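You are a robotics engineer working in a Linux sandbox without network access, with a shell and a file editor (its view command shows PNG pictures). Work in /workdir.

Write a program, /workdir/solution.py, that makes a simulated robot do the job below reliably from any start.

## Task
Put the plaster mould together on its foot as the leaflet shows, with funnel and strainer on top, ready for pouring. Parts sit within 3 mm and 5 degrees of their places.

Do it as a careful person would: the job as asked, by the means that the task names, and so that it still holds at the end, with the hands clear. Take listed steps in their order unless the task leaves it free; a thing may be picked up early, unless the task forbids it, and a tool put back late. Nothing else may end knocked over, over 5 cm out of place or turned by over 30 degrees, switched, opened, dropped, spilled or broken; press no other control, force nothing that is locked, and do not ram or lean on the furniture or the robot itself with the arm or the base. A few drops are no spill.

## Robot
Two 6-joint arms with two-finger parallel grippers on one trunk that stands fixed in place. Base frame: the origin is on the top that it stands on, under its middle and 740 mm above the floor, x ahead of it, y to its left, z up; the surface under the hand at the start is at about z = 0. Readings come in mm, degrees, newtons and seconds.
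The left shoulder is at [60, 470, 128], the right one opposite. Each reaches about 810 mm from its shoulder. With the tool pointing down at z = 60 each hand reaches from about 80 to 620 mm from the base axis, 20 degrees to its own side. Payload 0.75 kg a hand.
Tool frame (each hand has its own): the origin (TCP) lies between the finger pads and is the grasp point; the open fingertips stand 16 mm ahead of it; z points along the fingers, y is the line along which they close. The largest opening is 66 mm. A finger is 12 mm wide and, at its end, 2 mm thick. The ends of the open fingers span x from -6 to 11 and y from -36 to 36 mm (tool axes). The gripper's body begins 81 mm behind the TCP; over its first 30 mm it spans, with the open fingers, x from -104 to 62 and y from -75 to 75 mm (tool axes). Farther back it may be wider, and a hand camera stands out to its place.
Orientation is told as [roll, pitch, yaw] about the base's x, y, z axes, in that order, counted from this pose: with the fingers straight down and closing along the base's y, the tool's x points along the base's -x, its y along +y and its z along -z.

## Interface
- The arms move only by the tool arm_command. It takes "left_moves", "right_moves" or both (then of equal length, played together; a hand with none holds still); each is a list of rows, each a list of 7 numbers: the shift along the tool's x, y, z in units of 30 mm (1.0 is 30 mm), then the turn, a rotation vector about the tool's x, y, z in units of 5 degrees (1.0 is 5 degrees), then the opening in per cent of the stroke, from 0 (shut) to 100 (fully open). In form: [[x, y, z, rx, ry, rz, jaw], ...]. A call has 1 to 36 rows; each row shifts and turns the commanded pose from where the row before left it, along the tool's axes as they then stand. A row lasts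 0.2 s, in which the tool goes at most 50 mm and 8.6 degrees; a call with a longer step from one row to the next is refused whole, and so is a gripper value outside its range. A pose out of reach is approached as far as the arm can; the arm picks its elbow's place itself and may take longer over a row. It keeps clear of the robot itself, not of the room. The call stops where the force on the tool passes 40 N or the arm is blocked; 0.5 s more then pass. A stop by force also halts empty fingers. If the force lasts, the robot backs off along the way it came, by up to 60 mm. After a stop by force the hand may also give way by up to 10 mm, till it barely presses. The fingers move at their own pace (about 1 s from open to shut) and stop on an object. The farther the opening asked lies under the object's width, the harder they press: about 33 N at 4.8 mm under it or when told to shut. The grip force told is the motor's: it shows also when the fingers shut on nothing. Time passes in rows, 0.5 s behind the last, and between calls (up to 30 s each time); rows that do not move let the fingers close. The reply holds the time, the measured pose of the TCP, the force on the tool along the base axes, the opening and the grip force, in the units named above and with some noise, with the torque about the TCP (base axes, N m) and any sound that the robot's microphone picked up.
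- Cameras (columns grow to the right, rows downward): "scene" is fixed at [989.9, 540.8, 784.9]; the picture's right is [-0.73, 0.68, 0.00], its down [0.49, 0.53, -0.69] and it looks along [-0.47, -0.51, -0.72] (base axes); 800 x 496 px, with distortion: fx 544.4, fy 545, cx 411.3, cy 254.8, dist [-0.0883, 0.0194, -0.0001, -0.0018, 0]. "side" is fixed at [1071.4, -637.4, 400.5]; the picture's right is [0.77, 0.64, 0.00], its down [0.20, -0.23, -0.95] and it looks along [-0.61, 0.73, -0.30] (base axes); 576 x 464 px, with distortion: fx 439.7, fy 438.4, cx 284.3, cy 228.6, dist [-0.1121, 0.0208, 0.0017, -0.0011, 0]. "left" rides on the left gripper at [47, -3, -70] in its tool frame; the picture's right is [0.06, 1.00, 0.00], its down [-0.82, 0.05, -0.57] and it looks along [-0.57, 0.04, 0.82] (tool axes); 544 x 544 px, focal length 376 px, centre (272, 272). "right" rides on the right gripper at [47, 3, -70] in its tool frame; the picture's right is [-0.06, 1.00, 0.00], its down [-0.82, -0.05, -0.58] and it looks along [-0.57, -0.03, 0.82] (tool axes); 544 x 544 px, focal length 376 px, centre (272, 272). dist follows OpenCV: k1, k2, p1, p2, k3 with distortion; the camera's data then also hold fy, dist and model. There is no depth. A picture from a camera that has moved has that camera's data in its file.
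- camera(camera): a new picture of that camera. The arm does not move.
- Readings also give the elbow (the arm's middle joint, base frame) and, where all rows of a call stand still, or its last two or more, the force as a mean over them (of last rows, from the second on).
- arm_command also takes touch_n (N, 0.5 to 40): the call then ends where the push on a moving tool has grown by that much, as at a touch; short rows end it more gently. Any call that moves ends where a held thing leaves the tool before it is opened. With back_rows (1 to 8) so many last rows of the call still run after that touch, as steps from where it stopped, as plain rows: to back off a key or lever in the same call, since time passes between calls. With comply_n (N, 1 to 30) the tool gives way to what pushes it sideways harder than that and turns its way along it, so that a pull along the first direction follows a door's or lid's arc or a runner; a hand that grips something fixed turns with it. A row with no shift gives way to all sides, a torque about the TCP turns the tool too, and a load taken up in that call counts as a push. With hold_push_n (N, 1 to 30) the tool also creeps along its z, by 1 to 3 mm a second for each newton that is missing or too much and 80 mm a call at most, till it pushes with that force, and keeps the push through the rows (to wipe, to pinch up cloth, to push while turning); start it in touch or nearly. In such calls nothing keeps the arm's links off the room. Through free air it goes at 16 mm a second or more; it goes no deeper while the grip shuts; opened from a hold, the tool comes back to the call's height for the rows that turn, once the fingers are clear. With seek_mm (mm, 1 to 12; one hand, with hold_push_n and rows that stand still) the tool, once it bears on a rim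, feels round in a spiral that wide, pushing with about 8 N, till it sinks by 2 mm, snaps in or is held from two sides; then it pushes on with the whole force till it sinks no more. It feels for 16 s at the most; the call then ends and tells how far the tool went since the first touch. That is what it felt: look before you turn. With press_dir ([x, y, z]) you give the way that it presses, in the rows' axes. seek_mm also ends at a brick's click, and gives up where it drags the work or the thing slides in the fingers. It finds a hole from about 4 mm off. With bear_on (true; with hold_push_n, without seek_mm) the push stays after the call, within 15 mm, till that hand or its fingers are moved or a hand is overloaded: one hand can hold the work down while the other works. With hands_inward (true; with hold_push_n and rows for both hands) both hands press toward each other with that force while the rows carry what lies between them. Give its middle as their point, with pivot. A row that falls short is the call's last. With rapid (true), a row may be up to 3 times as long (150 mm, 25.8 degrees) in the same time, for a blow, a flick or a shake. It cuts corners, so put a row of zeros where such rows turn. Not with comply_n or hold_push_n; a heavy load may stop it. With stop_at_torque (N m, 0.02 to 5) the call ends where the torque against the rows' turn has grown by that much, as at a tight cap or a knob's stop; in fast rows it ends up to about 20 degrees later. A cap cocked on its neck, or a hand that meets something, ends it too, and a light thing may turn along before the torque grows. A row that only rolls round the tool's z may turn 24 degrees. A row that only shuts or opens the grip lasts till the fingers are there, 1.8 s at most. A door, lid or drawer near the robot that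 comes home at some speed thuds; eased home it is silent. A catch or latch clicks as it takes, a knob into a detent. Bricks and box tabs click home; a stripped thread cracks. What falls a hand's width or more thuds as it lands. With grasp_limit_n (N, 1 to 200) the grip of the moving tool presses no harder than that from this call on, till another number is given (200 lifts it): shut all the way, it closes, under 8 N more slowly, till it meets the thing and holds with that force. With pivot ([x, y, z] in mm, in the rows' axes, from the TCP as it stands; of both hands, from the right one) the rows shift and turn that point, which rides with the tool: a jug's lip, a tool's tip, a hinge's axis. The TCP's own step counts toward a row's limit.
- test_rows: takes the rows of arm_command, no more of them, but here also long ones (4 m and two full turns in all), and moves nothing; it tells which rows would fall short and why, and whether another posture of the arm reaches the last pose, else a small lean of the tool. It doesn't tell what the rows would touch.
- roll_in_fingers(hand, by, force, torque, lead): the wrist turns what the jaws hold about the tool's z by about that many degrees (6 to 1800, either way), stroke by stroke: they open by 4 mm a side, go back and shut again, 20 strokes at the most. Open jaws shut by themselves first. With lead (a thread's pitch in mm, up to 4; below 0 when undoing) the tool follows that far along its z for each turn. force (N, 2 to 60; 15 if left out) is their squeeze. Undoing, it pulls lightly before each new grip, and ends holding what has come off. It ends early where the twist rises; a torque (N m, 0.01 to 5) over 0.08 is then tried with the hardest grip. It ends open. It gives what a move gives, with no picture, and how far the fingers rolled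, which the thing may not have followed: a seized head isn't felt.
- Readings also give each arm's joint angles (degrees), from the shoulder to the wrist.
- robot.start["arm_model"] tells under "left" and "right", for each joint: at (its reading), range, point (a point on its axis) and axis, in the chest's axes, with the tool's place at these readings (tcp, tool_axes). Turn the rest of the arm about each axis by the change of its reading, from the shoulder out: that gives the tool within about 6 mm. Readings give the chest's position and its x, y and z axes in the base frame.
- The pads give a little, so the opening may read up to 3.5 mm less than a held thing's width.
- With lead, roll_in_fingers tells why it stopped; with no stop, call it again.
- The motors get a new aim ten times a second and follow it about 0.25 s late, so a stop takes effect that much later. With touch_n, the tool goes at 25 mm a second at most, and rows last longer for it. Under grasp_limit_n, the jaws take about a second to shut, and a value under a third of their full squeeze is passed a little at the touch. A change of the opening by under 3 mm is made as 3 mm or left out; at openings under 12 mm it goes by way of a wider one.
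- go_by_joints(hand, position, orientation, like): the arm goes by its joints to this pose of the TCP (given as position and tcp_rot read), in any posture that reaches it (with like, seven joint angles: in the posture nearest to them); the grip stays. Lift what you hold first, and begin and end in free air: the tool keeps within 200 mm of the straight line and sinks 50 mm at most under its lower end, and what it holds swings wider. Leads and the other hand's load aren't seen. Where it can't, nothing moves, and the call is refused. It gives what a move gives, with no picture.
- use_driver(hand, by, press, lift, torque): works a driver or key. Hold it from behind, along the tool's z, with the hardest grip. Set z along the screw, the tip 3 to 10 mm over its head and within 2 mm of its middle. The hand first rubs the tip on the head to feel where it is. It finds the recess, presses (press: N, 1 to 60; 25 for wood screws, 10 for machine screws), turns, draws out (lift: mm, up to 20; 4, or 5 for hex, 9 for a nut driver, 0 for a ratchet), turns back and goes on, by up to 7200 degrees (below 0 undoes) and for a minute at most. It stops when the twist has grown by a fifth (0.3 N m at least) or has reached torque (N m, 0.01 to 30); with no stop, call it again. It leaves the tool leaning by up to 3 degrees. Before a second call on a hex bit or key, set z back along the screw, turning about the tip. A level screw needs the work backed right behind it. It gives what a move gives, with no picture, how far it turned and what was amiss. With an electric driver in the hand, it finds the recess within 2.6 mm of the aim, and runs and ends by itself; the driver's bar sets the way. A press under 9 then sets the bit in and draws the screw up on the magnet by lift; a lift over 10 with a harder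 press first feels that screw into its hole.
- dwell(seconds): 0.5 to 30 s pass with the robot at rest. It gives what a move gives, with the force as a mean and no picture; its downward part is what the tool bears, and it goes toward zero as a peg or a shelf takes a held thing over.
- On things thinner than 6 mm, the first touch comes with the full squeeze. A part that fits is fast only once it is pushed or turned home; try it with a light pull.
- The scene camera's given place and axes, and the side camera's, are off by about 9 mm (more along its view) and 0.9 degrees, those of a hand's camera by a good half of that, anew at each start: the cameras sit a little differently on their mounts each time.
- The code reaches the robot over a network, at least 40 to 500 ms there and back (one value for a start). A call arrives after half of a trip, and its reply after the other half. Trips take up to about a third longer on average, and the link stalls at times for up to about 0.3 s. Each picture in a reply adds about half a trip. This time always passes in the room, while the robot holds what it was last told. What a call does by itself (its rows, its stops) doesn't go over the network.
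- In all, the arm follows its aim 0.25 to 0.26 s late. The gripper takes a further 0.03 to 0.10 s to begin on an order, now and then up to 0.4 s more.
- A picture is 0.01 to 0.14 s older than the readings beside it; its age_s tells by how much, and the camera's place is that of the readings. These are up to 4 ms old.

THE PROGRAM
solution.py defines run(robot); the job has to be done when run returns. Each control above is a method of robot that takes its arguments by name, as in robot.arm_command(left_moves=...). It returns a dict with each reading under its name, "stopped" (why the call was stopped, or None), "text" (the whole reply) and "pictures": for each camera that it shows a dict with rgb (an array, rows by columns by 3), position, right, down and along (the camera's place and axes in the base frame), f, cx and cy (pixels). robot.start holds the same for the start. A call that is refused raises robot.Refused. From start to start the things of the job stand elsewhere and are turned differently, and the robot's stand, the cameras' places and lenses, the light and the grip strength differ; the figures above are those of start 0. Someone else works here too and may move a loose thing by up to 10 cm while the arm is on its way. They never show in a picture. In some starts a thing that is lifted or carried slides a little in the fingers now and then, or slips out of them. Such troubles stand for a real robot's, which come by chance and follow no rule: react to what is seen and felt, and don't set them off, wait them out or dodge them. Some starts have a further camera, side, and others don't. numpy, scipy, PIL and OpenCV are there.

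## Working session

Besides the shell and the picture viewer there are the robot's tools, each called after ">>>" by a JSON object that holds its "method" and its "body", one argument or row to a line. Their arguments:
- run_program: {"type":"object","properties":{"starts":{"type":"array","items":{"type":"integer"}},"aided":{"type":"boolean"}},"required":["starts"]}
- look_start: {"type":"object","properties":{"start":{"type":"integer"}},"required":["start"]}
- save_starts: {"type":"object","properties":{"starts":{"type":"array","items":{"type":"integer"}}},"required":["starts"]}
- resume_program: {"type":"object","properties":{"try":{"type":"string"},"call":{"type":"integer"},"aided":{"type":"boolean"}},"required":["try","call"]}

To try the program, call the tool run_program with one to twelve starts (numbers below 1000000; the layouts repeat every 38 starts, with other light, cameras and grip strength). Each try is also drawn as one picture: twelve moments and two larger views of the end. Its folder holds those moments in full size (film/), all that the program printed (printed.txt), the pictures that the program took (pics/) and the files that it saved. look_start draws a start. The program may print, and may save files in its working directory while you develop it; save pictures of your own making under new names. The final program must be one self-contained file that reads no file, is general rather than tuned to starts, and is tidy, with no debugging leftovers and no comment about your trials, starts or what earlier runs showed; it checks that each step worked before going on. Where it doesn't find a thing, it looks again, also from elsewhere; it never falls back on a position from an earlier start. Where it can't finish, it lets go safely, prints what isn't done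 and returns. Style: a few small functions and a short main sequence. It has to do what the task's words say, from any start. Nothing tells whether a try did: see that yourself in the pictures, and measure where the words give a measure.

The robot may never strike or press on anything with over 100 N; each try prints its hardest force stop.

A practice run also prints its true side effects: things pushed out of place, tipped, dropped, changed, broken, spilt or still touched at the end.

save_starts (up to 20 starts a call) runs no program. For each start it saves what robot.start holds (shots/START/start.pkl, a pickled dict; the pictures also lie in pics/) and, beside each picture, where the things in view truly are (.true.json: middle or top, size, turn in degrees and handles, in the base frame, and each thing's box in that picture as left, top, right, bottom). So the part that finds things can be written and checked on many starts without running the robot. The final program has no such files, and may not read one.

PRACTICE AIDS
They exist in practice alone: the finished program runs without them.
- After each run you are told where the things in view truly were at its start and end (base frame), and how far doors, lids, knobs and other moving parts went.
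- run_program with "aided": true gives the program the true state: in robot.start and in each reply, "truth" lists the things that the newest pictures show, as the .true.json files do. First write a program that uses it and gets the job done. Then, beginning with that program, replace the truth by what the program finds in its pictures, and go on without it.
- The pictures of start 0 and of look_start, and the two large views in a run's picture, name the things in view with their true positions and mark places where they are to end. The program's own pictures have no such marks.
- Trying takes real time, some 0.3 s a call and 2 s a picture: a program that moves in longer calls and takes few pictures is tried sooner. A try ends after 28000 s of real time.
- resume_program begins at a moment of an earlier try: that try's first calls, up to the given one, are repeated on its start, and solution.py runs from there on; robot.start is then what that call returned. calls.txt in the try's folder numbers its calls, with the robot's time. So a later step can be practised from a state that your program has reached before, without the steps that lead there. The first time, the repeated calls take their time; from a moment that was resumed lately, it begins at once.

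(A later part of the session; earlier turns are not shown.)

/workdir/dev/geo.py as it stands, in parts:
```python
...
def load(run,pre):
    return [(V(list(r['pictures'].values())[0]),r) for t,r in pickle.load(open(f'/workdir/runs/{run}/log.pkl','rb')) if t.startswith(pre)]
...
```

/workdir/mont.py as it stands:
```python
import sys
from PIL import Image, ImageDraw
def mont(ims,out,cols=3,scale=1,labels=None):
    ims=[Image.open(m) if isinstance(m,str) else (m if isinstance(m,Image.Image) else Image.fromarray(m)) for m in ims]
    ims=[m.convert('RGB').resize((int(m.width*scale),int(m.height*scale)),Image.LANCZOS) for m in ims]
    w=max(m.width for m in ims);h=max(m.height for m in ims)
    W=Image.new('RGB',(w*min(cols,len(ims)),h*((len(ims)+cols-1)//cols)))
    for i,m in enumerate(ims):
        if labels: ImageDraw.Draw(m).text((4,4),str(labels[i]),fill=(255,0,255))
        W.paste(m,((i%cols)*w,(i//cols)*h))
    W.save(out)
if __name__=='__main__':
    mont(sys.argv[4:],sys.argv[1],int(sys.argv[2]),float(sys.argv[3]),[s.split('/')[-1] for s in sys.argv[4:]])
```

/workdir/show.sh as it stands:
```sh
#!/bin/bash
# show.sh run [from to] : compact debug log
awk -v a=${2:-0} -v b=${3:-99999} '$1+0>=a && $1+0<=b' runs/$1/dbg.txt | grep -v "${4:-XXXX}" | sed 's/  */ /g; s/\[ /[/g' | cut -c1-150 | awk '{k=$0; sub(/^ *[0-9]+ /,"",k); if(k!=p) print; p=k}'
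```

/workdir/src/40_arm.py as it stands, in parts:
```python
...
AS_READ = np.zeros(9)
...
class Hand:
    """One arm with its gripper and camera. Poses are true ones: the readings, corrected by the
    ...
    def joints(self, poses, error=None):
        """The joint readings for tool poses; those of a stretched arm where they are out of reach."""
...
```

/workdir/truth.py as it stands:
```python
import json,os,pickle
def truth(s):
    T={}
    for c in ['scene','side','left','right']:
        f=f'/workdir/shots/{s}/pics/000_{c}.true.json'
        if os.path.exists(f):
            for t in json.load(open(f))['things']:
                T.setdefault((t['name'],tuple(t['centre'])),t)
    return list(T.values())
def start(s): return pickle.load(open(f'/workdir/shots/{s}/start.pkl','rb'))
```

>>> {"method": "run_program", "body": {
  "starts": [101,102,103,104,105,106,107,108,109,110,111,112],
  "aided": true
}}

```text
start 101: the program ran to its end; ended at 800 s after 325 calls; force stops 0; side effects: none; picture: runs/026_start101/film.png
truly, at the start (base frame, mm): mould foot middle [470.0, -60.0, 15.0], turned 90.0 degrees; mould wall middle [591.0, -402.0, 55.0], turned 105.0 degrees; mould wall middle [497.0, -299.0, 55.0], turned -170.0 degrees; mould wall middle [394.0, -397.0, 55.0], turned 50.0 degrees; mould hoop middle [590.0, 195.0, 19.0], turned 100.0 degrees; pouring collar middle [510.0, 300.0, 25.0], turned 90.0 degrees; slip funnel middle [460.0, 175.0, 42.0], turned 180.0 degrees; slip strainer middle [395.0, 364.0, 17.0], turned 108.0 degrees; mould leaflet middle [169.0, -41.0, 133.0], turned 89.0 degrees; mould fittings board middle [495.0, 230.0, 5.0], turned 90.0 degrees; mould wall board middle [495.0, -350.0, 5.0], turned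 90.0 degrees
truly, at the end (base frame, mm): mould foot middle [470.0, -60.0, 15.0], turned 90.0 degrees; mould wall middle [499.0, -58.0, 65.0], turned -59.0 degrees; mould wall middle [455.0, -36.0, 65.0], turned 61.0 degrees; mould wall middle [458.0, -85.0, 65.0], turned -179.0 degrees; mould hoop middle [471.0, -60.0, 95.0], turned 91.0 degrees; pouring collar middle [471.0, -60.0, 119.0], turned 97.0 degrees; slip funnel middle [470.0, -59.0, 146.0], turned 19.0 degrees; slip strainer middle [470.0, -33.0, 178.0], turned 91.0 degrees; mould wall board middle [495.0, -350.0, 5.0], turned 90.0 degrees; mould fittings board middle [495.0, 230.0, 5.0], turned 90.0 degrees
Trouble: the strainer does not lie as it seemed
Trouble: the strainer is not where it was
The mould is ready for pouring.

start 102: the program ran to its end; ended at 1454 s after 476 calls; force stops 0; side effects: vm funnel is still touched; picture: runs/026_start102/film.png
truly, at the start (base frame, mm): mould foot middle [470.0, 90.0, 15.0], turned 90.0 degrees; mould wall middle [569.0, -300.0, 55.0], turned -94.0 degrees; mould wall middle [497.0, -149.0, 55.0], turned -170.0 degrees; mould wall middle [394.0, -247.0, 55.0], turned 50.0 degrees; mould hoop middle [590.0, 345.0, 19.0], turned 100.0 degrees; pouring collar middle [510.0, 450.0, 25.0], turned 90.0 degrees; slip funnel middle [460.0, 325.0, 42.0], turned 180.0 degrees; slip strainer middle [301.0, 432.0, 13.0], turned -86.0 degrees; mould leaflet middle [160.0, 112.0, 133.0], turned 89.0 degrees; mould fittings board middle [495.0, 380.0, 5.0], turned 90.0 degrees; mould wall board middle [495.0, -200.0, 5.0], turned 90.0 degrees
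truly, at the end (base frame, mm): mould foot middle [470.0, 90.0, 15.0], turned 90.0 degrees; mould wall middle [498.0, 91.0, 65.0], turned -60.0 degrees; mould wall middle [455.0, 115.0, 65.0], turned 60.0 degrees; mould wall middle [457.0, 64.0, 65.0], turned 179.0 degrees; mould hoop middle [470.0, 90.0, 95.0], turned 90.0 degrees; pouring collar middle [470.0, 88.0, 119.0], turned 105.0 degrees; slip funnel middle [404.0, -333.0, 280.0], turned -157.0 degrees; slip strainer middle [301.0, 433.0, 12.0], turned -85.0 degrees; mould fittings board middle [495.0, 380.0, 5.0], turned 90.0 degrees; mould wall board middle [495.0, -200.0, 5.0], turned 90.0 degrees; mould leaflet middle [160.0, 112.0, 133.0], turned 89.0 degrees
Trouble: no grip takes the funnel to its place
Trouble: no grip takes the funnel to its place
Trouble: no grip takes the funnel to its place
Trouble: no grip takes the funnel to its place
Trouble: no grip takes the funnel to its place
Trouble: no grip takes the funnel to its place
Trouble: no grip takes the funnel to its place
Trouble: no grip takes the funnel to its place
Trouble: no grip takes the funnel to its place
Trouble: no grip takes the funnel to its place
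Trouble: no grip takes the funnel to its place
Trouble: no grip takes the funnel to its place
Trouble: no grip takes the funnel to its place
Trouble: no grip takes the funnel to its place
Trouble: no grip takes the funnel to its place
Trouble: no grip takes the funnel to its place
Trouble: no grip takes the funnel to its place
Trouble: no grip takes the funnel to its place
Trouble: no grip takes the funnel to its place
Trouble: no grip takes the funnel to its place
Trouble: no grip takes the funnel to its place
Trouble: no grip takes the funnel to its place
Trouble: no grip takes the funnel to its place
Trouble: no grip takes the funnel to its place
Trouble: no grip takes the funnel to its place
Trouble: no grip takes the funnel to its place
Trouble: no grip takes the funnel to its place
Trouble: no grip takes the funnel to its place
Trouble: no grip takes the funnel to its place
Trouble: no grip takes the funnel to its place
Not in place: funnel, strainer

start 103: the program ran to its end; ended at 1292 s after 662 calls; force stops 0; side effects: none; picture: runs/026_start103/film.png
truly, at the start (base frame, mm): mould foot middle [470.0, -10.0, 15.0], turned 90.0 degrees; mould wall middle [563.0, -413.0, 55.0], turned -165.0 degrees; mould wall middle [497.0, -249.0, 55.0], turned -170.0 degrees; mould wall middle [394.0, -347.0, 55.0], turned 50.0 degrees; mould hoop middle [590.0, 245.0, 19.0], turned 100.0 degrees; pouring collar middle [510.0, 350.0, 25.0], turned 90.0 degrees; slip funnel middle [460.0, 225.0, 42.0], turned 180.0 degrees; slip strainer middle [342.0, 355.0, 21.0], turned 93.0 degrees; mould leaflet middle [160.0, 3.0, 133.0], turned 89.0 degrees; mould fittings board middle [495.0, 280.0, 5.0], turned 90.0 degrees; mould wall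 board middle [495.0, -300.0, 5.0], turned 90.0 degrees
truly, at the end (base frame, mm): mould foot middle [470.0, -10.0, 15.0], turned 90.0 degrees; mould wall middle [499.0, -10.0, 65.0], turned -62.0 degrees; mould wall middle [455.0, 14.0, 65.0], turned 59.0 degrees; mould wall middle [457.0, -37.0, 65.0], turned 179.0 degrees; mould hoop middle [471.0, -11.0, 95.0], turned 90.0 degrees; pouring collar middle [471.0, -10.0, 119.0], turned 123.0 degrees; slip funnel middle [471.0, -10.0, 146.0], turned 2.0 degrees; slip strainer middle [471.0, 14.0, 178.0], turned 89.0 degrees; mould wall board middle [495.0, -300.0, 5.0], turned 90.0 degrees; mould fittings board middle [495.0, 280.0, 5.0], turned 90.0 degrees
Trouble: the wall cannot be brought over its seat
Trouble: stopped in row 7 (right hand): the held thing left the tool
Trouble: the collar cannot be brought over its seat
Trouble: the collar cannot be brought over its seat
Trouble: the collar cannot be brought over its seat
Trouble: the collar cannot be brought over its seat
Trouble: the collar cannot be brought over its seat
Trouble: the collar cannot be brought over its seat
Trouble: the collar cannot be brought over its seat
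Trouble: the collar cannot be brought over its seat
The mould is ready for pouring.

start 104: the program ran to its end; ended at 546 s after 263 calls; force stops 0; side effects: none; picture: runs/026_start104/film.png
truly, at the start (base frame, mm): mould foot middle [472.0, -13.0, 15.0], turned 91.0 degrees; mould wall middle [522.0, -387.0, 55.0], turned 50.0 degrees; mould wall middle [497.0, -249.0, 55.0], turned -170.0 degrees; mould wall middle [394.0, -347.0, 55.0], turned 50.0 degrees; mould hoop middle [590.0, 245.0, 19.0], turned 100.0 degrees; pouring collar middle [510.0, 350.0, 25.0], turned 90.0 degrees; slip funnel middle [460.0, 225.0, 42.0], turned 180.0 degrees; slip strainer middle [325.0, 350.0, 19.0], turned 75.0 degrees; mould leaflet middle [172.0, -3.0, 133.0], turned 93.0 degrees; mould fittings board middle [495.0, 280.0, 5.0], turned 90.0 degrees; mould wall board middle [495.0, -300.0, 5.0], turned 90.0 degrees
truly, at the end (base frame, mm): mould foot middle [473.0, -12.0, 15.0], turned 90.0 degrees; mould wall middle [501.0, -10.0, 65.0], turned -59.0 degrees; mould wall middle [457.0, 12.0, 65.0], turned 61.0 degrees; mould wall middle [460.0, -39.0, 65.0], turned -179.0 degrees; mould hoop middle [473.0, -12.0, 95.0], turned 90.0 degrees; pouring collar middle [472.0, -12.0, 119.0], turned 90.0 degrees; slip funnel middle [473.0, -11.0, 146.0], turned 91.0 degrees; slip strainer middle [473.0, 14.0, 178.0], turned 90.0 degrees; mould fittings board middle [495.0, 280.0, 5.0], turned 90.0 degrees; mould wall board middle [495.0, -300.0, 5.0], turned 90.0 degrees
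The mould is ready for pouring.

start 105: the program ran to its end; ended at 633 s after 247 calls; force stops 0; side effects: none; picture: runs/026_start105/film.png
truly, at the start (base frame, mm): mould foot middle [470.0, -10.0, 15.0], turned 90.0 degrees; mould wall middle [614.0, -413.0, 55.0], turned -170.0 degrees; mould wall middle [497.0, -249.0, 55.0], turned -170.0 degrees; mould wall middle [394.0, -347.0, 55.0], turned 50.0 degrees; mould hoop middle [590.0, 245.0, 19.0], turned 100.0 degrees; pouring collar middle [510.0, 350.0, 25.0], turned 90.0 degrees; slip funnel middle [460.0, 225.0, 42.0], turned -180.0 degrees; slip strainer middle [346.0, 417.0, 17.0], turned 107.0 degrees; mould leaflet middle [190.0, -10.0, 133.0], turned 90.0 degrees; mould fittings board middle [495.0, 280.0, 5.0], turned 90.0 degrees; mould wall board middle [495.0, -300.0, 5.0], turned 90.0 degrees
truly, at the end (base frame, mm): mould foot middle [470.0, -10.0, 15.0], turned 90.0 degrees; mould wall middle [499.0, -9.0, 65.0], turned -60.0 degrees; mould wall middle [455.0, 15.0, 65.0], turned 60.0 degrees; mould wall middle [457.0, -35.0, 65.0], turned -180.0 degrees; mould hoop middle [471.0, -10.0, 95.0], turned 91.0 degrees; pouring collar middle [471.0, -10.0, 119.0], turned 90.0 degrees; slip funnel middle [471.0, -9.0, 146.0], turned 15.0 degrees; slip strainer middle [470.0, 16.0, 178.0], turned 91.0 degrees; mould wall board middle [495.0, -300.0, 5.0], turned 90.0 degrees; mould fittings board middle [495.0, 280.0, 5.0], turned 90.0 degrees
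Trouble: stopped in row 5 (left hand): the held thing left the tool
The mould is ready for pouring.

start 106: the program ran to its end; ended at 791 s after 309 calls; force stops 0; side effects: none; picture: runs/026_start106/film.png
truly, at the start (base frame, mm): mould foot middle [470.0, 40.0, 15.0], turned 90.0 degrees; mould wall middle [557.0, -359.0, 55.0], turned 19.0 degrees; mould wall middle [497.0, -199.0, 55.0], turned -170.0 degrees; mould wall middle [394.0, -297.0, 55.0], turned 50.0 degrees; mould hoop middle [590.0, 295.0, 19.0], turned 100.0 degrees; pouring collar middle [510.0, 400.0, 25.0], turned 90.0 degrees; slip funnel middle [460.0, 275.0, 42.0], turned 180.0 degrees; slip strainer middle [368.0, 436.0, 21.0], turned -70.0 degrees; mould leaflet middle [188.0, 45.0, 133.0], turned 90.0 degrees; mould wall board middle [495.0, -250.0, 5.0], turned 90.0 degrees; mould fittings board middle [495.0, 330.0, 5.0], turned 90.0 degrees
truly, at the end (base frame, mm): mould foot middle [470.0, 40.0, 15.0], turned 90.0 degrees; mould wall middle [499.0, 40.0, 65.0], turned -61.0 degrees; mould wall middle [455.0, 64.0, 65.0], turned 59.0 degrees; mould wall middle [457.0, 14.0, 65.0], turned 180.0 degrees; mould hoop middle [470.0, 39.0, 95.0], turned 89.0 degrees; pouring collar middle [470.0, 40.0, 119.0], turned 95.0 degrees; slip funnel middle [470.0, 41.0, 146.0], turned 61.0 degrees; slip strainer middle [470.0, 65.0, 178.0], turned 89.0 degrees; mould fittings board middle [495.0, 330.0, 5.0], turned 90.0 degrees; mould wall board middle [495.0, -250.0, 5.0], turned 90.0 degrees
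Trouble: stopped in row 5 (left hand): the held thing left the tool
The mould is ready for pouring.

start 107: the program ran to its end; ended at 712 s after 296 calls; force stops 0; side effects: none; picture: runs/026_start107/film.png
truly, at the start (base frame, mm): mould foot middle [470.0, -10.0, 15.0], turned 90.0 degrees; mould wall middle [567.0, -483.0, 20.0], turned 1.0 degrees; mould wall middle [497.0, -249.0, 55.0], turned -170.0 degrees; mould wall middle [394.0, -347.0, 55.0], turned 50.0 degrees; mould hoop middle [590.0, 245.0, 19.0], turned 100.0 degrees; pouring collar middle [510.0, 350.0, 25.0], turned 90.0 degrees; slip funnel middle [460.0, 225.0, 42.0], turned 180.0 degrees; slip strainer middle [314.0, 394.0, 16.0], turned 71.0 degrees; mould leaflet middle [190.0, -10.0, 133.0], turned 90.0 degrees; mould fittings board middle [495.0, 280.0, 5.0], turned 90.0 degrees; mould wall board middle [495.0, -300.0, 5.0], turned 90.0 degrees
truly, at the end (base frame, mm): mould foot middle [470.0, -10.0, 15.0], turned 90.0 degrees; mould wall middle [500.0, -8.0, 65.0], turned -60.0 degrees; mould wall middle [455.0, 13.0, 65.0], turned 61.0 degrees; mould wall middle [458.0, -36.0, 65.0], turned -180.0 degrees; mould hoop middle [471.0, -10.0, 95.0], turned 90.0 degrees; pouring collar middle [470.0, -10.0, 119.0], turned 123.0 degrees; slip funnel middle [471.0, -9.0, 146.0], turned 90.0 degrees; slip strainer middle [471.0, 17.0, 178.0], turned 90.0 degrees; mould wall board middle [495.0, -300.0, 5.0], turned 90.0 degrees; mould fittings board middle [495.0, 280.0, 5.0], turned 90.0 degrees
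Trouble: the wall is not where it was
Trouble: stopped in row 8 (right hand): the held thing left the tool
The mould is ready for pouring.

start 108: the program ran to its end; ended at 584 s after 260 calls; force stops 0; side effects: none; picture: runs/026_start108/film.png
truly, at the start (base frame, mm): mould foot middle [470.0, -10.0, 15.0], turned 90.0 degrees; mould wall middle [567.0, -404.0, 55.0], turned 109.0 degrees; mould wall middle [497.0, -249.0, 55.0], turned -170.0 degrees; mould wall middle [394.0, -347.0, 55.0], turned 50.0 degrees; mould hoop middle [590.0, 245.0, 19.0], turned 100.0 degrees; pouring collar middle [510.0, 350.0, 25.0], turned 90.0 degrees; slip funnel middle [460.0, 225.0, 42.0], turned 180.0 degrees; slip strainer middle [343.0, 344.0, 21.0], turned 77.0 degrees; mould leaflet middle [174.0, -8.0, 133.0], turned 91.0 degrees; mould fittings board middle [495.0, 280.0, 5.0], turned 90.0 degrees; mould wall board middle [495.0, -300.0, 5.0], turned 90.0 degrees
truly, at the end (base frame, mm): mould foot middle [470.0, -10.0, 15.0], turned 90.0 degrees; mould wall middle [499.0, -7.0, 65.0], turned -60.0 degrees; mould wall middle [455.0, 14.0, 65.0], turned 61.0 degrees; mould wall middle [457.0, -36.0, 65.0], turned 180.0 degrees; mould hoop middle [471.0, -11.0, 95.0], turned 89.0 degrees; pouring collar middle [471.0, -10.0, 119.0], turned 91.0 degrees; slip funnel middle [471.0, -9.0, 146.0], turned 14.0 degrees; slip strainer middle [470.0, 16.0, 178.0], turned 90.0 degrees; mould wall board middle [495.0, -300.0, 5.0], turned 90.0 degrees; mould fittings board middle [495.0, 280.0, 5.0], turned 90.0 degrees
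The mould is ready for pouring.

start 109: the program ran to its end; ended at 782 s after 279 calls; force stops 0; side effects: none; picture: runs/026_start109/film.png
truly, at the start (base frame, mm): mould foot middle [470.0, -10.0, 15.0], turned 90.0 degrees; mould wall middle [538.0, -394.0, 55.0], turned -155.0 degrees; mould wall middle [497.0, -249.0, 55.0], turned -170.0 degrees; mould wall middle [394.0, -347.0, 55.0], turned 50.0 degrees; mould hoop middle [597.0, 252.0, 19.0], turned 101.0 degrees; pouring collar middle [515.0, 356.0, 25.0], turned 91.0 degrees; slip funnel middle [467.0, 230.0, 42.0], turned -179.0 degrees; slip strainer middle [368.0, 399.0, 21.0], turned -117.0 degrees; mould leaflet middle [177.0, -9.0, 133.0], turned 91.0 degrees; mould fittings board middle [501.0, 285.0, 5.0], turned 91.0 degrees; mould wall board middle [495.0, -300.0, 5.0], turned 90.0 degrees
truly, at the end (base frame, mm): mould foot middle [470.0, -10.0, 15.0], turned 90.0 degrees; mould wall middle [499.0, -8.0, 65.0], turned -60.0 degrees; mould wall middle [455.0, 14.0, 65.0], turned 61.0 degrees; mould wall middle [457.0, -36.0, 65.0], turned 180.0 degrees; mould hoop middle [471.0, -10.0, 95.0], turned 90.0 degrees; pouring collar middle [470.0, -10.0, 119.0], turned 122.0 degrees; slip funnel middle [471.0, -10.0, 146.0], turned 0.0 degrees; slip strainer middle [471.0, 15.0, 178.0], turned 91.0 degrees; mould wall board middle [495.0, -300.0, 5.0], turned 90.0 degrees; mould fittings board middle [501.0, 285.0, 5.0], turned 91.0 degrees
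Trouble: the wall is not where it was
Trouble: the strainer is not where it was
The mould is ready for pouring.

start 110: the program ran to its end; ended at 675 s after 290 calls; force stops 0; side effects: none; picture: runs/026_start110/film.png
truly, at the start (base frame, mm): mould foot middle [470.0, 40.0, 15.0], turned 90.0 degrees; mould wall middle [544.0, -427.0, 20.0], turned -31.0 degrees; mould wall middle [497.0, -199.0, 55.0], turned -170.0 degrees; mould wall middle [394.0, -297.0, 55.0], turned 50.0 degrees; mould hoop middle [590.0, 295.0, 19.0], turned 100.0 degrees; pouring collar middle [510.0, 400.0, 25.0], turned 90.0 degrees; slip funnel middle [460.0, 275.0, 42.0], turned 180.0 degrees; slip strainer middle [370.0, 452.0, 21.0], turned 48.0 degrees; mould leaflet middle [190.0, 40.0, 133.0], turned 90.0 degrees; mould fittings board middle [495.0, 330.0, 5.0], turned 90.0 degrees; mould wall board middle [495.0, -250.0, 5.0], turned 90.0 degrees
truly, at the end (base frame, mm): mould foot middle [470.0, 40.0, 15.0], turned 90.0 degrees; mould wall middle [499.0, 41.0, 65.0], turned -61.0 degrees; mould wall middle [455.0, 64.0, 65.0], turned 59.0 degrees; mould wall middle [457.0, 14.0, 65.0], turned 180.0 degrees; mould hoop middle [470.0, 41.0, 95.0], turned 90.0 degrees; pouring collar middle [470.0, 41.0, 119.0], turned 90.0 degrees; slip funnel middle [469.0, 42.0, 146.0], turned 61.0 degrees; slip strainer middle [469.0, 67.0, 178.0], turned 90.0 degrees; mould fittings board middle [495.0, 330.0, 5.0], turned 90.0 degrees; mould wall board middle [495.0, -250.0, 5.0], turned 90.0 degrees
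The mould is ready for pouring.

start 111: the program ran to its end; ended at 854 s after 330 calls; force stops 0; side effects: none; picture: runs/026_start111/film.png
truly, at the start (base frame, mm): mould foot middle [470.0, 90.0, 15.0], turned 90.0 degrees; mould wall middle [591.0, -252.0, 55.0], turned 105.0 degrees; mould wall middle [497.0, -292.0, 55.0], turned 3.0 degrees; mould wall middle [394.0, -247.0, 55.0], turned 50.0 degrees; mould hoop middle [590.0, 345.0, 19.0], turned 100.0 degrees; pouring collar middle [510.0, 450.0, 25.0], turned 90.0 degrees; slip funnel middle [460.0, 325.0, 42.0], turned 180.0 degrees; slip strainer middle [301.0, 454.0, 13.0], turned -134.0 degrees; mould leaflet middle [190.0, 90.0, 133.0], turned 90.0 degrees; mould wall board middle [495.0, -200.0, 5.0], turned 90.0 degrees; mould fittings board middle [495.0, 380.0, 5.0], turned 90.0 degrees
truly, at the end (base frame, mm): mould foot middle [470.0, 90.0, 15.0], turned 90.0 degrees; mould wall middle [457.0, 64.0, 65.0], turned 179.0 degrees; mould wall middle [499.0, 91.0, 65.0], turned -61.0 degrees; mould wall middle [455.0, 114.0, 65.0], turned 59.0 degrees; mould hoop middle [471.0, 91.0, 95.0], turned 89.0 degrees; pouring collar middle [471.0, 90.0, 119.0], turned 90.0 degrees; slip funnel middle [471.0, 90.0, 146.0], turned -150.0 degrees; slip strainer middle [471.0, 116.0, 178.0], turned 89.0 degrees; mould fittings board middle [495.0, 380.0, 5.0], turned 90.0 degrees; mould wall board middle [495.0, -200.0, 5.0], turned 90.0 degrees; mould leaflet middle [190.0, 90.0, 133.0], turned 90.0 degrees
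Trouble: no clear way for the right arm
Trouble: the strainer is not in the fingers
The mould is ready for pouring.

start 112: the program ran to its end; ended at 642 s after 293 calls; force stops 0; side effects: none; picture: runs/026_start112/film.png
truly, at the start (base frame, mm): mould foot middle [470.0, 40.0, 15.0], turned 90.0 degrees; mould wall middle [505.0, -348.0, 55.0], turned 155.0 degrees; mould wall middle [497.0, -199.0, 55.0], turned -170.0 degrees; mould wall middle [394.0, -297.0, 55.0], turned 50.0 degrees; mould hoop middle [632.0, 379.0, 19.0], turned 71.0 degrees; pouring collar middle [510.0, 400.0, 25.0], turned 90.0 degrees; slip funnel middle [460.0, 275.0, 42.0], turned 180.0 degrees; slip strainer middle [336.0, 461.0, 17.0], turned 149.0 degrees; mould leaflet middle [172.0, 58.0, 133.0], turned 87.0 degrees; mould fittings board middle [495.0, 330.0, 5.0], turned 90.0 degrees; mould wall board middle [495.0, -250.0, 5.0], turned 90.0 degrees
truly, at the end (base frame, mm): mould foot middle [470.0, 40.0, 15.0], turned 90.0 degrees; mould wall middle [500.0, 40.0, 65.0], turned -60.0 degrees; mould wall middle [456.0, 64.0, 65.0], turned 60.0 degrees; mould wall middle [456.0, 14.0, 65.0], turned 179.0 degrees; mould hoop middle [471.0, 39.0, 95.0], turned -91.0 degrees; pouring collar middle [470.0, 39.0, 119.0], turned 96.0 degrees; slip funnel middle [471.0, 38.0, 146.0], turned 60.0 degrees; slip strainer middle [471.0, 64.0, 178.0], turned 89.0 degrees; mould fittings board middle [495.0, 330.0, 5.0], turned 90.0 degrees; mould wall board middle [495.0, -250.0, 5.0], turned 90.0 degrees
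The mould is ready for pouring.
```

```bash
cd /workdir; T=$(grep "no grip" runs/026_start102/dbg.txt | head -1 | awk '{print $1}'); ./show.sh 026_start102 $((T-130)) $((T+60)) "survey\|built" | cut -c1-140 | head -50
```

```text
 670 jaw right 0 -> 3.2
 672 jaw left 40 -> 39.3
 675 sight 86 funnel 0.96 moved [-0.4 -1.7 0.4 -1.6 0.6 -0.8] est-true [0.4 1.5 -0.7] yaw 0.0 truetilt 89
 675 PLAN funnel air right cost 4.81 grip az 134 lean 48 goal [400. 175. 230.] yaw -110.0 tilt 90.0 call 252
 684 PLAN funnel air left cost 4.60 grip az 90 lean 180 goal [470. 85. 230.] yaw -110.0 tilt 90.0 call 253
 695 sight 87 funnel 0.76 moved [-0.5 1.4 -3.1 -1. 0.3 1. ] est-true [0.5 2.9 2.1] yaw 0.0 truetilt 90
 697 sight 88 funnel 0.76 moved [0.2 -0.3 -0.8 -0.2 0.1 0.2] est-true [0.7 2.5 1.3] yaw 0.0 truetilt 90
 701 sight 89 funnel 0.76 moved [-0.1 -0. -0.8 -0.2 0.1 0.2] est-true [0.6 2.5 1.5] yaw 0.0 truetilt 89
 704 jaw left 0 -> 25.3
 706 jaw right 17 -> 17.0
 708 sight 90 funnel 0.76 moved [1.5 -0. 2.6 -1.2 0.4 1.1] est-true [1.4 2.1 1.8] yaw 0.0 truetilt 89
 708 PLAN funnel air left cost 4.60 grip az 90 lean 180 goal [470. 85. 230.] yaw -110.0 tilt 90.0 call 264
 725 PLAN funnel seat right cost 3.10 grip az 134 lean 48 goal [472.8 85. 113.6] yaw 45.0 tilt 0.0 call 266
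 732 sight 91 funnel 0.85 moved [0.6 -1.4 -2.5 0.1 -0. -0.8] est-true [0.7 1.4 -1.1] yaw 0.0 truetilt 90
 736 sight 92 funnel 0.88 moved [0.2 -0.4 0. -0. 0. 0. ] est-true [0.9 1.1 -1.1] yaw 0.0 truetilt 90
 740 sight 93 funnel 0.93 moved [0.4 0. 0.2 0.2 -0.1 -0.1] est-true [0.3 1.1 -0.9] yaw 0.0 truetilt 90
 743 jaw right 0 -> 3.2
 745 jaw left 39 -> 39.1
 747 sight 94 funnel 0.95 moved [-0.7 -0.2 -0.6 -1.9 0.7 -1.5] est-true [0.5 1.9 -0.9] yaw 0.0 truetilt 88
 747 PLAN funnel air right cost 4.85 grip az 134 lean 48 goal [400. 175. 230.] yaw -110.0 tilt 90.0 call 279
 758 PLAN funnel air left cost 4.60 grip az 90 lean 180 goal [400. 85. 230.] yaw -110.0 tilt 90.0 call 280
 769 sight 95 funnel 0.77 moved [-0.5 1.4 -2.1 -1.1 0.4 1.3] est-true [0.8 2.7 1.6] yaw 0.0 truetilt 89
 771 sight 96 funnel 0.76 moved [0.2 -0.1 -0.5 -0.2 0.1 0.2] est-true [1. 2.6 1. ] yaw 0.0 truetilt 89
 773 sight 97 funnel 0.77 moved [-0.1 -0.3 -0.4 -0. 0. 0.3] est-true [1. 2.3 1.6] yaw 0.0 truetilt 89
 776 jaw left 0 -> 25.3
 778 jaw right 17 -> 16.8
 780 sight 98 funnel 0.77 moved [-1.4 0.7 0.9 -1.1 0.4 2. ] est-true [0.8 2.7 1.3] yaw 0.0 truetilt 89
 780 PLAN funnel air left cost 4.60 grip az 90 lean 180 goal [470. 85. 230.] yaw -110.0 tilt 90.0 call 290
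 798 PLAN funnel seat right cost 3.10 grip az 134 lean 48 goal [472.8 85. 113.6] yaw 45.0 tilt 0.0 call 292
 798 TROUBLE no grip takes the funnel to its place call 292
 800 jaw left 0 -> 25.3
 801 sight 99 funnel 0.75 moved [0.3 -0.2 -0.7 0.1 -0. -0.2] est-true [0.5 2.6 2. ] yaw 0.0 truetilt 90
 804 jaw right 17 -> 16.8
 806 jaw right 31 -> 30.8
 808 PLAN funnel air left cost 4.69 grip az 90 lean 180 goal [470. -5. 230.] yaw -70.0 tilt 90.0 call 298
 817 PLAN funnel seat right cost 3.22 grip az -136 lean 48 goal [472.8 85. 113.6] yaw -45.0 tilt 0.0 call 299
 837 sight 100 funnel 0.86 moved [-1.7 1.5 0.6 0.4 0.1 -0.5] est-true [0.4 2.4 0.4] yaw 0.0 truetilt 90
 840 sight 101 funnel 0.89 moved [-0.1 0.1 0.3 0.1 0. -0. ] est-true [0.3 1.5 -0.3] yaw 0.0 truetilt 90
 844 sight 102 funnel 0.92 moved [0.1 -0.2 0.2 0.1 0. 0. ] est-true [0.3 1.3 -0. ] yaw 0.0 truetilt 90
 847 jaw right 0 -> 3.2
 849 jaw left 39 -> 39.1
 851 sight 103 funnel 0.95 moved [-2.9 -0.3 -3.3 0.6 0.2 -4.7] est-true [-0.5 1.2 -0.2] yaw 0.0 truetilt 90
 851 PLAN funnel air right cost 4.58 grip az -136 lean 48 goal [400. 175. 230.] yaw 160.0 tilt 90.0 call 313
```

```bash
cd /workdir; T=$(grep "collar cannot" runs/026_start103/dbg.txt | head -1 | awk '{print $1}'); ./show.sh 026_start103 $((T-70)) $((T+60)) "survey\|built" | cut -c1-130 | head -60
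```

```text
 581 locate 76 right [0.5 -0.1 0.4 -1.8 -0.4 0.1 -0.3 -3.3 0.8] [0.78, 0.66, 0.78, 0.77, 0.76]
 581 sight 77 collar 0.88 moved [-1.1 0.6 -3.7 -0.3 -0.2 -0. ] est-true [-0.7 0.4 -0.3] yaw 0.0 truetilt 1
 581 at [7.5 2.6 136.6] yaw 0.9 tilt 0.8 w 56.5 trim [0.1 -1.5 1.4 0.6 -0.9 -0.1]
 587 sight 78 collar 0.88 moved [-0.3 0.5 1.6 -0.1 -0. -0. ] est-true [-0.2 0.9 -0.5] yaw 0.0 truetilt 1
 587 at [4.1 -2.3 127.4] yaw 0.0 tilt 1.6 w 56.5 trim [-0.1 -2.2 2.4 0.6 -1.4 -0.2]
 591 sight 79 collar 0.87 moved [0.5 -0.1 0.2 0.1 -0.2 0. ] est-true [0.3 0.7 -0.2] yaw 0.0 truetilt 0
 591 at [1.5 -2.4 122.6] yaw -0.1 tilt 1.1 w 56.5 trim [0. -2.1 2.4 0.4 -1.1 -0.1]
 596 sight 80 collar 0.84 moved [-0.2 0.2 -0.1 -0. 0.1 -0. ] est-true [0. 0.7 -0.9] yaw 0.0 truetilt 0
 596 at [2.1 -2.6 123.9] yaw -0.1 tilt 1.0 w 56.5 trim [-0.1 -2.1 2.4 0.6 -1.4 -0.3]
 601 sight 81 collar 0.90 moved [0. -0.4 -0.1 -0.1 -0.1 -0. ] est-true [-0.3 0.6 -0.1] yaw 0.0 truetilt 1
 601 at [4. -3.8 127.7] yaw 0.2 tilt 1.7 w 56.5 trim [-0.2 -2.2 2.4 0.6 -1.6 -0.4]
 606 sight 82 collar 0.85 moved [-0.2 0.4 -0.3 -0. 0.1 -0. ] est-true [0.3 0.7 -0.3] yaw 0.0 truetilt 0
 606 at [2.5 -2.5 124.6] yaw 0.1 tilt 1.1 w 56.5 trim [-0.2 -2.2 2.4 0.3 -1.6 -0.3]
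 610 sight 83 collar 0.83 moved [-0.1 -0.2 0.4 0.1 -0. 0. ] est-true [0.2 0.5 -0.1] yaw 0.0 truetilt 0
 610 at [1.4 -2.6 125.7] yaw 0.2 tilt 0.9 w 56.5 trim [-0.1 -2.4 2.4 0.2 -1.7 -0.1]
 615 sight 84 collar 0.83 moved [0. 0.1 -0.3 0. -0. 0. ] est-true [-0.4 1. -1. ] yaw 0.0 truetilt 0
 615 at [1.7 -2.2 124.9] yaw -0.0 tilt 1.0 w 56.5 trim [-0. -2.2 2.4 0.3 -1.5 0.1]
 615 TROUBLE the collar cannot be brought over its seat call 265
 618 jaw left 0 -> 56.5
 620 sight 85 collar 0.70 moved [1.6 -1. 2.3 0.1 0.2 -0. ] est-true [1.3 -0.5 1.5] yaw 0.0 truetilt 2
 622 jaw right 66 -> 65.8
 622 PLAN collar seat left cost 0.62 grip az 150 lean 24 goal [471.2 -17.9 103.4] yaw 0.0 tilt 0.0 call 269
 627 locate 86 right [0.5 -0.2 0.3 -1.9 -0.3 0.1 0.2 -3.5 0.8] [0.81, 0.73, 0.81, 0.82, 0.71]
 627 sight 87 collar 0.85 moved [-1.1 0.8 -2. 0.5 0.2 0. ] est-true [0.3 0.3 0.4] yaw 0.0 truetilt 2
 627 at [4.5 -6.1 158.3] yaw 0.0 tilt 1.5 w 56.5 trim [-0. -2.2 2.4 0.3 -1.5 0.1]
 633 sight 88 collar 0.82 moved [-0. 0. -0.1 -0.4 -0.7 0. ] est-true [0.2 0.9 -0.6] yaw 0.0 truetilt 1
 633 at [0.4 -2.3 120.3] yaw -0.3 tilt 1.3 w 56.5 trim [-0.1 -2.1 2.4 0.5 -1.4 -0.1]
 638 sight 89 collar 0.84 moved [-0.4 0.2 -0.3 0. 0. 0. ] est-true [0.3 0.3 -0.5] yaw 0.0 truetilt 1
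 638 at [3.5 -4. 127.4] yaw -0.1 tilt 1.5 w 56.5 trim [-0.2 -2.4 2.4 0.5 -1.7 -0.3]
 644 sight 90 collar 0.83 moved [-0. -0.1 0.1 -0.1 -0. -0. ] est-true [-0. 0.5 -0.5] yaw 0.0 truetilt 1
 644 at [3.2 -3.9 127.3] yaw -0.1 tilt 1.6 w 56.5 trim [-0.2 -2.4 2.4 0.6 -1.6 -0.4]
 648 sight 91 collar 0.86 moved [0. -0.1 0.4 0. 0. 0. ] est-true [-0.1 0.1 -0.8] yaw 0.0 truetilt 0
 648 at [2.1 -1.1 125. ] yaw 0.3 tilt 0.7 w 56.5 trim [-0.2 -2.4 2.4 0.4 -1.6 -0.3]
 653 sight 92 collar 0.83 moved [-0.2 0.2 -0.5 -0. -0. 0. ] est-true [0.1 0.4 -1. ] yaw 0.0 truetilt 1
 653 at [1.3 -5. 127.9] yaw -0.2 tilt 1.5 w 56.5 trim [-0.1 -2.5 2.4 0.4 -1.7 -0.2]
 658 sight 93 collar 0.82 moved [0.3 -0.1 0.2 -0. 0. -0. ] est-true [-0.4 0.8 -1. ] yaw 0.0 truetilt 0
 658 at [3.8 -2.4 125.9] yaw -0.0 tilt 1.3 w 56.5 trim [-0.2 -2.5 2.4 0.4 -1.6 -0.3]
 663 sight 94 collar 0.82 moved [-0.3 0.2 -0.1 0. -0. 0. ] est-true [-0.3 0.3 -1.3] yaw 0.0 truetilt 1
 663 at [-0.2 -2.9 125.5] yaw 0.0 tilt 0.8 w 56.5 trim [-0.1 -2.5 2.4 0.4 -1.7 -0.2]
 663 TROUBLE the collar cannot be brought over its seat call 300
 666 jaw left 0 -> 56.5
 668 sight 95 collar 0.71 moved [1.6 -1.2 3. 0.1 0.5 -0. ] est-true [2. -1. 1.9] yaw 0.0 truetilt 2
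 670 jaw right 66 -> 65.8
 670 PLAN collar seat left cost 0.58 grip az 150 lean 24 goal [471.2 -17.9 103.4] yaw 0.0 tilt 0.0 call 304
 672 locate 96 right [0.6 -0.1 0.3 -1.9 -0.4 -0. -0.1 -3.5 0.7] [0.81, 0.75, 0.84, 0.81, 0.73]
 672 sight 97 collar 0.84 moved [-1.3 0.7 -1.5 0.2 0.3 -0. ] est-true [-0.3 0.7 0.4] yaw 0.0 truetilt 2
 672 at [2.8 -6.9 165.3] yaw 0.2 tilt 2.1 w 56.5 trim [-0.1 -2.5 2.4 0.4 -1.7 -0.2]
```

```bash
cd /workdir/dev; cat > /tmp/a.py <<'E'
import sys; sys.path.insert(0,'.')
from lib import *
class R: pass
r=R(); r.start=start(0); H={s:Hand(r,s) for s in('left','right')}
np.set_printoptions(precision=1)
for m in pickle.load(open(f'../runs/{sys.argv[1]}/moves.pkl','rb')):
    if int(sys.argv[2])<=m['call']<=int(sys.argv[3]):
        h=H[m['side']]; aim=h.joints(m['aim'],AS_READ)
        print(m['call'],m['side'][0],'want',m['path'][-1],'aim-want',aim-m['path'][-1],'got-want',m['got']-m['path'][-1],'q-got',np.delete(m['q'],2)-m['got'],'F',np.round(m['F']))
E
python /tmp/a.py 026_start103 222 250 | sed 's/  */ /g; s/\[ /[/g'; cd ..; grep "PLAN\|TROUBLE" runs/026_start103/dbg.txt | sed 's/  */ /g' | cut -c1-110 | sed -n '14,50p'
```

```text
222 l want [-9. 10.9 112.3 -18.5 34.2 -148.4] aim-want [0.4 -0.5 0.8 1. -0.4 -0.1] got-want [-0.1 -0. 0.6 -0.7 -0.5 0.5] q-got [18.3 0.1 0. 38.4 -0.2 295.8] F [-8. 0. 0.]
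223 l want [-9. 10.9 112.3 -18.5 34.2 -148.4] aim-want [0.4 -1. 0.6 1.3 -0.2 -0.3] got-want [-0.2 -0.1 0.5 0.1 -0.4 -0.2] q-got [18.4 0.1 -0. 36.9 -0.2 297. ] F [-5. 0. -2.]
225 l want [-9.6 15.1 111.5 -19.4 30.9 -147.8] aim-want [0.2 -0.4 0.4 1. -0.3 -0. ] got-want [0.1 -0.1 -0.1 -0.5 0.3 0.3] q-got [19.2 0.1 0. 39.9 -0.1 294.9] F [-8. 2. 2.]
228 l want [-9.9 12.5 109.4 -18.1 35.3 -149.7] aim-want [0.3 -2.1 0.4 1.5 -0.2 -0.3] got-want [-0. -0.2 0.1 0.6 0. -0.5] q-got [19.8 0. 0. 35.3 -0.1 300.3] F [0. 0. -7.]
230 r want [23. -21.6 101.1 -14.6 65.1 -157.9] aim-want [-0.3 -1.7 0.6 0.6 0.2 -0.3] got-want [0.4 -1.5 0.7 0.2 -0.1 0.5] q-got [-0.1 -0. 0. 0. -0.2 -0.1] F [6. 3. 6.]
233 l want [-51.5 41. 41.3 5.9 73.4 158.1] aim-want [0.2 -0.3 0.4 1.3 -0.2 -0. ] got-want [0.4 2.3 -4.8 0.9 2.8 0.1] q-got [102.3 0. 0. -13.6 -0.1 -316.4] F [-12. 16. -6.]
235 r want [18.9 37.3 67.4 80.1 82.9 72.6] aim-want [-0.5 0.7 -0.4 0.8 0.2 -0.6] got-want [-0.4 0.9 -1. -0.1 -0. -0.4] q-got [0. 0. 0.1 0.1 -0. -0.2] F [-13. -4. -1.]
238 l want [-51.5 41.3 44. 6.1 70.9 157.7] aim-want [-0.1 -2.9 1.9 0.5 -1.4 -0.2] got-want [0.2 1.1 -2.8 0. 0.9 -0.1] q-got [102.6 0.1 -0.1 -12.3 -0. -315.2] F [15. -20. 4.]
239 l want [-51.5 41.3 44. 6.1 70.9 157.7] aim-want [-0.1 -3.3 2.3 0.5 -1.7 -0.1] got-want [0.2 0.8 -2.6 -0.1 0.8 0.3] q-got [102.5 0. 0.2 -12. -0.2 -315.9] F [15. -19. 2.]
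240 l want [-51.5 41.3 44. 6.1 70.9 157.7] aim-want [-0.2 -3.6 2.7 0.7 -2. -0.3] got-want [0.1 -0. -1.1 0.3 -0.3 0. ] q-got [102.8 0. -0. -12.7 -0.1 -315.4] F [7. -10. -2.]
242 l want [-51.5 41.5 43.8 6.1 70.9 157.7] aim-want [-0.2 -1.9 2.9 0.4 -1.6 -0.3] got-want [-0.1 0. -1.1 0.2 0.5 -0.1] q-got [103.2 0.1 -0.1 -12.6 0. -315.2] F [-7. 10. -3.]
243 l want [-51.5 41.5 43.8 6.1 70.9 157.7] aim-want [0. -3. 2.9 0.3 -2.1 -0.1] got-want [-0.1 0.1 -0.2 0.1 -0.9 -0.1] q-got [103.1 0.1 0. -12.5 -0.1 -315.2] F [14. -19. 4.]
244 l want [-51.5 41.5 43.8 6.1 70.9 157.7] aim-want [0. -3.6 2.9 0.3 -1.5 -0.1] got-want [-0.1 -0.3 -0.1 0.1 -0.5 -0. ] q-got [103.2 0.1 -0.1 -12.5 0. -315.3] F [11. -15. 0.]
246 l want [-51.4 41.5 43.9 5.8 70.9 157.7] aim-want [0.1 -1.8 2.9 0.2 -1.2 -0.1] got-want [0.1 -0.2 -0.6 -0.2 0.3 0.2] q-got [102.7 0.1 -0.1 -11.3 -0. -315.8] F [-6. 8. -1.]
247 l want [-51.4 41.5 43.9 5.8 70.9 157.7] aim-want [-0.2 -1.8 2.9 0.5 -1.7 -0.3] got-want [0.1 0. -0.8 -0.2 0.3 0.2] q-got [102.7 0.1 -0.1 -11.4 -0.1 -315.9] F [-8. 10. -2.]
248 l want [-51.4 41.5 43.9 5.8 70.9 157.7] aim-want [-0.2 -2.7 2.9 0.6 -1.8 -0.4] got-want [0.1 0.1 -1.2 -0.2 0.1 0.2] q-got [102.7 0. -0. -11.3 0. -315.8] F [8. -10. 2.]
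250 l want [-51.4 41.5 43.9 5.9 70.9 157.7] aim-want [-0.3 -3.2 2.9 0.7 -1.8 -0.5] got-want [0.1 0.1 -1.5 0.1 0.3 0.2] q-got [102.7 0. 0. -12.2 -0.1 -315.8] F [9. -9. 2.]
 407 PLAN wall seat right cost 2.38 grip az -8 lean 36 goal [471.2 -17.9 20. ] yaw -0.6 tilt 0.0 call 162
 425 PLAN wall seat right cost 0.55 grip az -8 lean 36 goal [471.2 -17.9 20. ] yaw -0.6 tilt 0.0 call 173
 469 PLAN hoop seat left cost 0.82 grip az 0 lean 18 goal [471.2 -17.9 86. ] yaw 90.0 tilt 0.0 call 191
 486 PLAN hoop seat left cost 0.00 grip az 0 lean 18 goal [471.2 -17.9 86. ] yaw 90.0 tilt 0.0 call 202
 521 PLAN collar seat left cost 1.26 grip az 150 lean 24 goal [471.2 -17.9 103.4] yaw 0.0 tilt 0.0 call 218
 540 PLAN collar seat left cost 0.55 grip az 150 lean 24 goal [471.2 -17.9 103.4] yaw 0.0 tilt 0.0 call 229
 615 TROUBLE the collar cannot be brought over its seat call 265
 622 PLAN collar seat left cost 0.62 grip az 150 lean 24 goal [471.2 -17.9 103.4] yaw 0.0 tilt 0.0 call 269
 663 TROUBLE the collar cannot be brought over its seat call 300
 670 PLAN collar seat left cost 0.58 grip az 150 lean 24 goal [471.2 -17.9 103.4] yaw 0.0 tilt 0.0 call 304
 707 TROUBLE the collar cannot be brought over its seat call 335
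 714 PLAN collar seat left cost 0.59 grip az 150 lean 24 goal [471.2 -17.9 103.4] yaw 0.0 tilt 0.0 call 339
 754 TROUBLE the collar cannot be brought over its seat call 370
 761 PLAN collar table left cost 3.54 grip az 150 lean 24 goal [420. 100. 0.] yaw 30.0 tilt 0.0 call 374
 794 PLAN collar seat left cost 1.50 grip az 105 lean 24 goal [471.2 -17.9 103.4] yaw 30.0 tilt 0.0 call 383
 813 PLAN collar seat left cost 0.79 grip az 105 lean 24 goal [471.2 -17.9 103.4] yaw 30.0 tilt 0.0 call 393
 875 TROUBLE the collar cannot be brought over its seat call 439
 883 PLAN collar seat left cost 0.81 grip az 105 lean 24 goal [471.2 -17.9 103.4] yaw 30.0 tilt 0.0 call 443
 922 TROUBLE the collar cannot be brought over its seat call 474
 929 PLAN collar seat left cost 0.79 grip az 105 lean 24 goal [471.2 -17.9 103.4] yaw 30.0 tilt 0.0 call 478
 967 TROUBLE the collar cannot be brought over its seat call 509
 974 PLAN collar seat left cost 0.80 grip az 105 lean 24 goal [471.2 -17.9 103.4] yaw 30.0 tilt 0.0 call 513
 1012 TROUBLE the collar cannot be brought over its seat call 544
 1019 PLAN collar table left cost 3.49 grip az 105 lean 24 goal [460. 100. 0.] yaw 45.0 tilt 0.0 call 548
 1053 PLAN collar seat left cost 1.80 grip az 120 lean 24 goal [471.2 -17.9 103.4] yaw 30.0 tilt 0.0 call 557
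 1073 PLAN collar seat left cost 0.62 grip az 120 lean 24 goal [471.2 -17.9 103.4] yaw 30.0 tilt 0.0 call 568
 1097 PLAN funnel air left cost 2.94 grip az 90 lean 180 goal [470. 152.1 160. ] yaw -110.0 tilt 90.0 call 582
 1131 PLAN funnel air left cost 2.94 grip az 90 lean 180 goal [470. 152.1 160. ] yaw -110.0 tilt 90.0 call 592
 1147 PLAN funnel seat right cost 1.44 grip az -103 lean 36 goal [471.2 -17.9 113.6] yaw 0.0 tilt 0.0 call 594
 1175 PLAN funnel seat right cost 0.00 grip az -103 lean 36 goal [471.2 -17.9 113.6] yaw 0.0 tilt 0.0 call 607
 1206 PLAN strainer seat left cost 1.44 grip az 0 lean 36 goal [471.2 -17.9 167. ] yaw 90.0 tilt 0.0 call 622
 1225 PLAN strainer seat left cost 0.00 grip az 0 lean 36 goal [471.2 -17.9 167. ] yaw 90.0 tilt 0.0 call 633
```

```bash
cd /workdir/dev; cat > /tmp/b.py <<'E'
import sys; sys.path.insert(0,'.')
from lib import *
class R: pass
r=R(); r.start=start(0); H={s:Hand(r,s) for s in('left','right')}
np.set_printoptions(precision=1)
M=pickle.load(open(f'../runs/{sys.argv[1]}/moves.pkl','rb'))
for side in ('left','right'):
    rows=[]
    for m in M:
        if m['side']==side:
            aim=H[side].joints(m['aim'],AS_READ); rows.append([*m['path'][-1],*(m['got']-aim),bool(m['load'])])
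    A=np.array(rows)
    for lo,hi in ((25,42),(42,48),(48,55),(55,65),(65,80),(80,100),(100,120),(120,170)):
        for ld in (0,1):
            k=(A[:,2]>=lo)&(A[:,2]<hi)&(A[:,12]==ld)
            if k.sum()>1: print(side,lo,hi,'load',ld,k.sum(),'q2 %.0f'%A[k,1].mean(),'got-aim',A[k,6:12].mean(0),'sd',A[k,7:9].std(0))
E
python /tmp/b.py 026_start103; cd ..; ./show.sh 026_start103 1073 1100 "survey\|built\|sight" | cut -c1-130;  R=runs/026_start103; python mont.py v/m.png 3 0.6 $R/d083_sight.jpg $R/d085_sight.jpg $R/d093_sight.jpg
```

```text
left 25 42 load 1 104 q2 43 got-aim [ 0.2  3.2 -4.6 -0.3  2.3 -0. ] sd [0.7 0.5]
left 42 48 load 1 88 q2 41 got-aim [ 0.2  3.  -4.1 -0.3  2.   0.3] sd [0.7 0.5]
left 48 55 load 0 2 q2 28 got-aim [ 0.3  1.3 -1.2 -0.4  0.4  0.1] sd [1.6 1.6]
left 48 55 load 1 9 q2 40 got-aim [ 0.   1.4 -1.3 -0.2  0.8  0. ] sd [0.8 1.1]
left 55 65 load 0 5 q2 34 got-aim [ 0.   2.  -1.2 -0.2  0.2 -0.2] sd [1.1 0.6]
left 55 65 load 1 11 q2 33 got-aim [ 0.1  2.3 -2.  -0.   0.7 -0.5] sd [0.8 0.9]
left 65 80 load 0 11 q2 35 got-aim [-0.2  1.1 -1.1 -0.4  0.5 -0.4] sd [1.  0.6]
left 80 100 load 0 11 q2 16 got-aim [ 0.1  0.8 -1.1 -0.7  0.4  0.2] sd [0.7 0.7]
left 80 100 load 1 16 q2 27 got-aim [ 0.1  0.7 -1.4 -0.7  0.6  0.4] sd [0.7 0.4]
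left 100 120 load 0 11 q2 4 got-aim [-0.1  0.6 -0.5 -1.   0.2  0.2] sd [0.4 0.6]
left 120 170 load 0 5 q2 1 got-aim [-1.1  1.3 -0.1 -1.8 -0.3  0.6] sd [0.5 0.4]
right 25 42 load 1 9 q2 46 got-aim [-0.1  1.4 -1.1 -0.4  0.6  0.3] sd [1.4 0.9]
right 42 48 load 0 4 q2 38 got-aim [-0.2  1.2 -0.6  0.2  0.2  0.1] sd [1.1 0.6]
right 42 48 load 1 4 q2 44 got-aim [-0.   2.5 -1.5 -0.2  1.  -0.1] sd [0.4 0.4]
right 48 55 load 0 6 q2 36 got-aim [-0.   0.9 -1.  -0.8  0.2  0.2] sd [1.  0.6]
right 48 55 load 1 6 q2 37 got-aim [-0.1  1.2 -0.7 -0.5  0.4 -0.1] sd [0.9 0.7]
right 55 65 load 0 8 q2 38 got-aim [-0.3  1.6 -1.1 -0.8  0.4  0.5] sd [0.8 0.6]
right 55 65 load 1 9 q2 36 got-aim [-0.2  0.3 -0.7 -0.3  0.4 -0.3] sd [1.2 0.4]
right 65 80 load 0 12 q2 34 got-aim [-0.   1.  -0.8 -0.8 -0.1  0.4] sd [0.8 0.5]
right 80 100 load 0 6 q2 13 got-aim [-0.2  0.2 -0.2  0.6 -0.1 -0.3] sd [0.7 0.7]
right 80 100 load 1 3 q2 18 got-aim [-0.1  1.3  0.4  0.8 -0.2 -0.2] sd [0.1 0.2]
right 100 120 load 0 29 q2 10 got-aim [ 0.3  0.  -0.2  0.6  0.1 -0.2] sd [0.6 0.5]
right 100 120 load 1 6 q2 29 got-aim [-0.2  0.2 -1.2 -1.3 -0.2  0.7] sd [0.7 0.3]
 1073 PLAN collar seat left cost 0.62 grip az 120 lean 24 goal [471.2 -17.9 103.4] yaw 30.0 tilt 0.0 call 568
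 1083 locate 170 right [0.9 -0.1 0.3 -1.9 -0.4 0.2 2.5 -6.2 0.9] [0.79, 0.46, 0.78, 0.82, 0.73]
 1083 at [-0.5 0.7 124.4] yaw 30.3 tilt 3.1 w 56.5 trim [-0.1 -1.6 2. 0.8 -0.9 -0.3]
 1088 at [-0.3 0.9 117.9] yaw 30.0 tilt 0.1 w 56.5 trim [-0.2 -1.7 2.3 0.7 -0.7 -0.5]
 1091 at [0.6 0.1 104.9] yaw 30.1 tilt 0.1 w 56.5 trim [-0.2 -1.7 2.3 0.7 -0.7 -0.5]
 1094 jaw left 66 -> 66.0
 1097 PLAN funnel air left cost 2.94 grip az 90 lean 180 goal [470. 152.1 160. ] yaw -110.0 tilt 90.0 call 582
```

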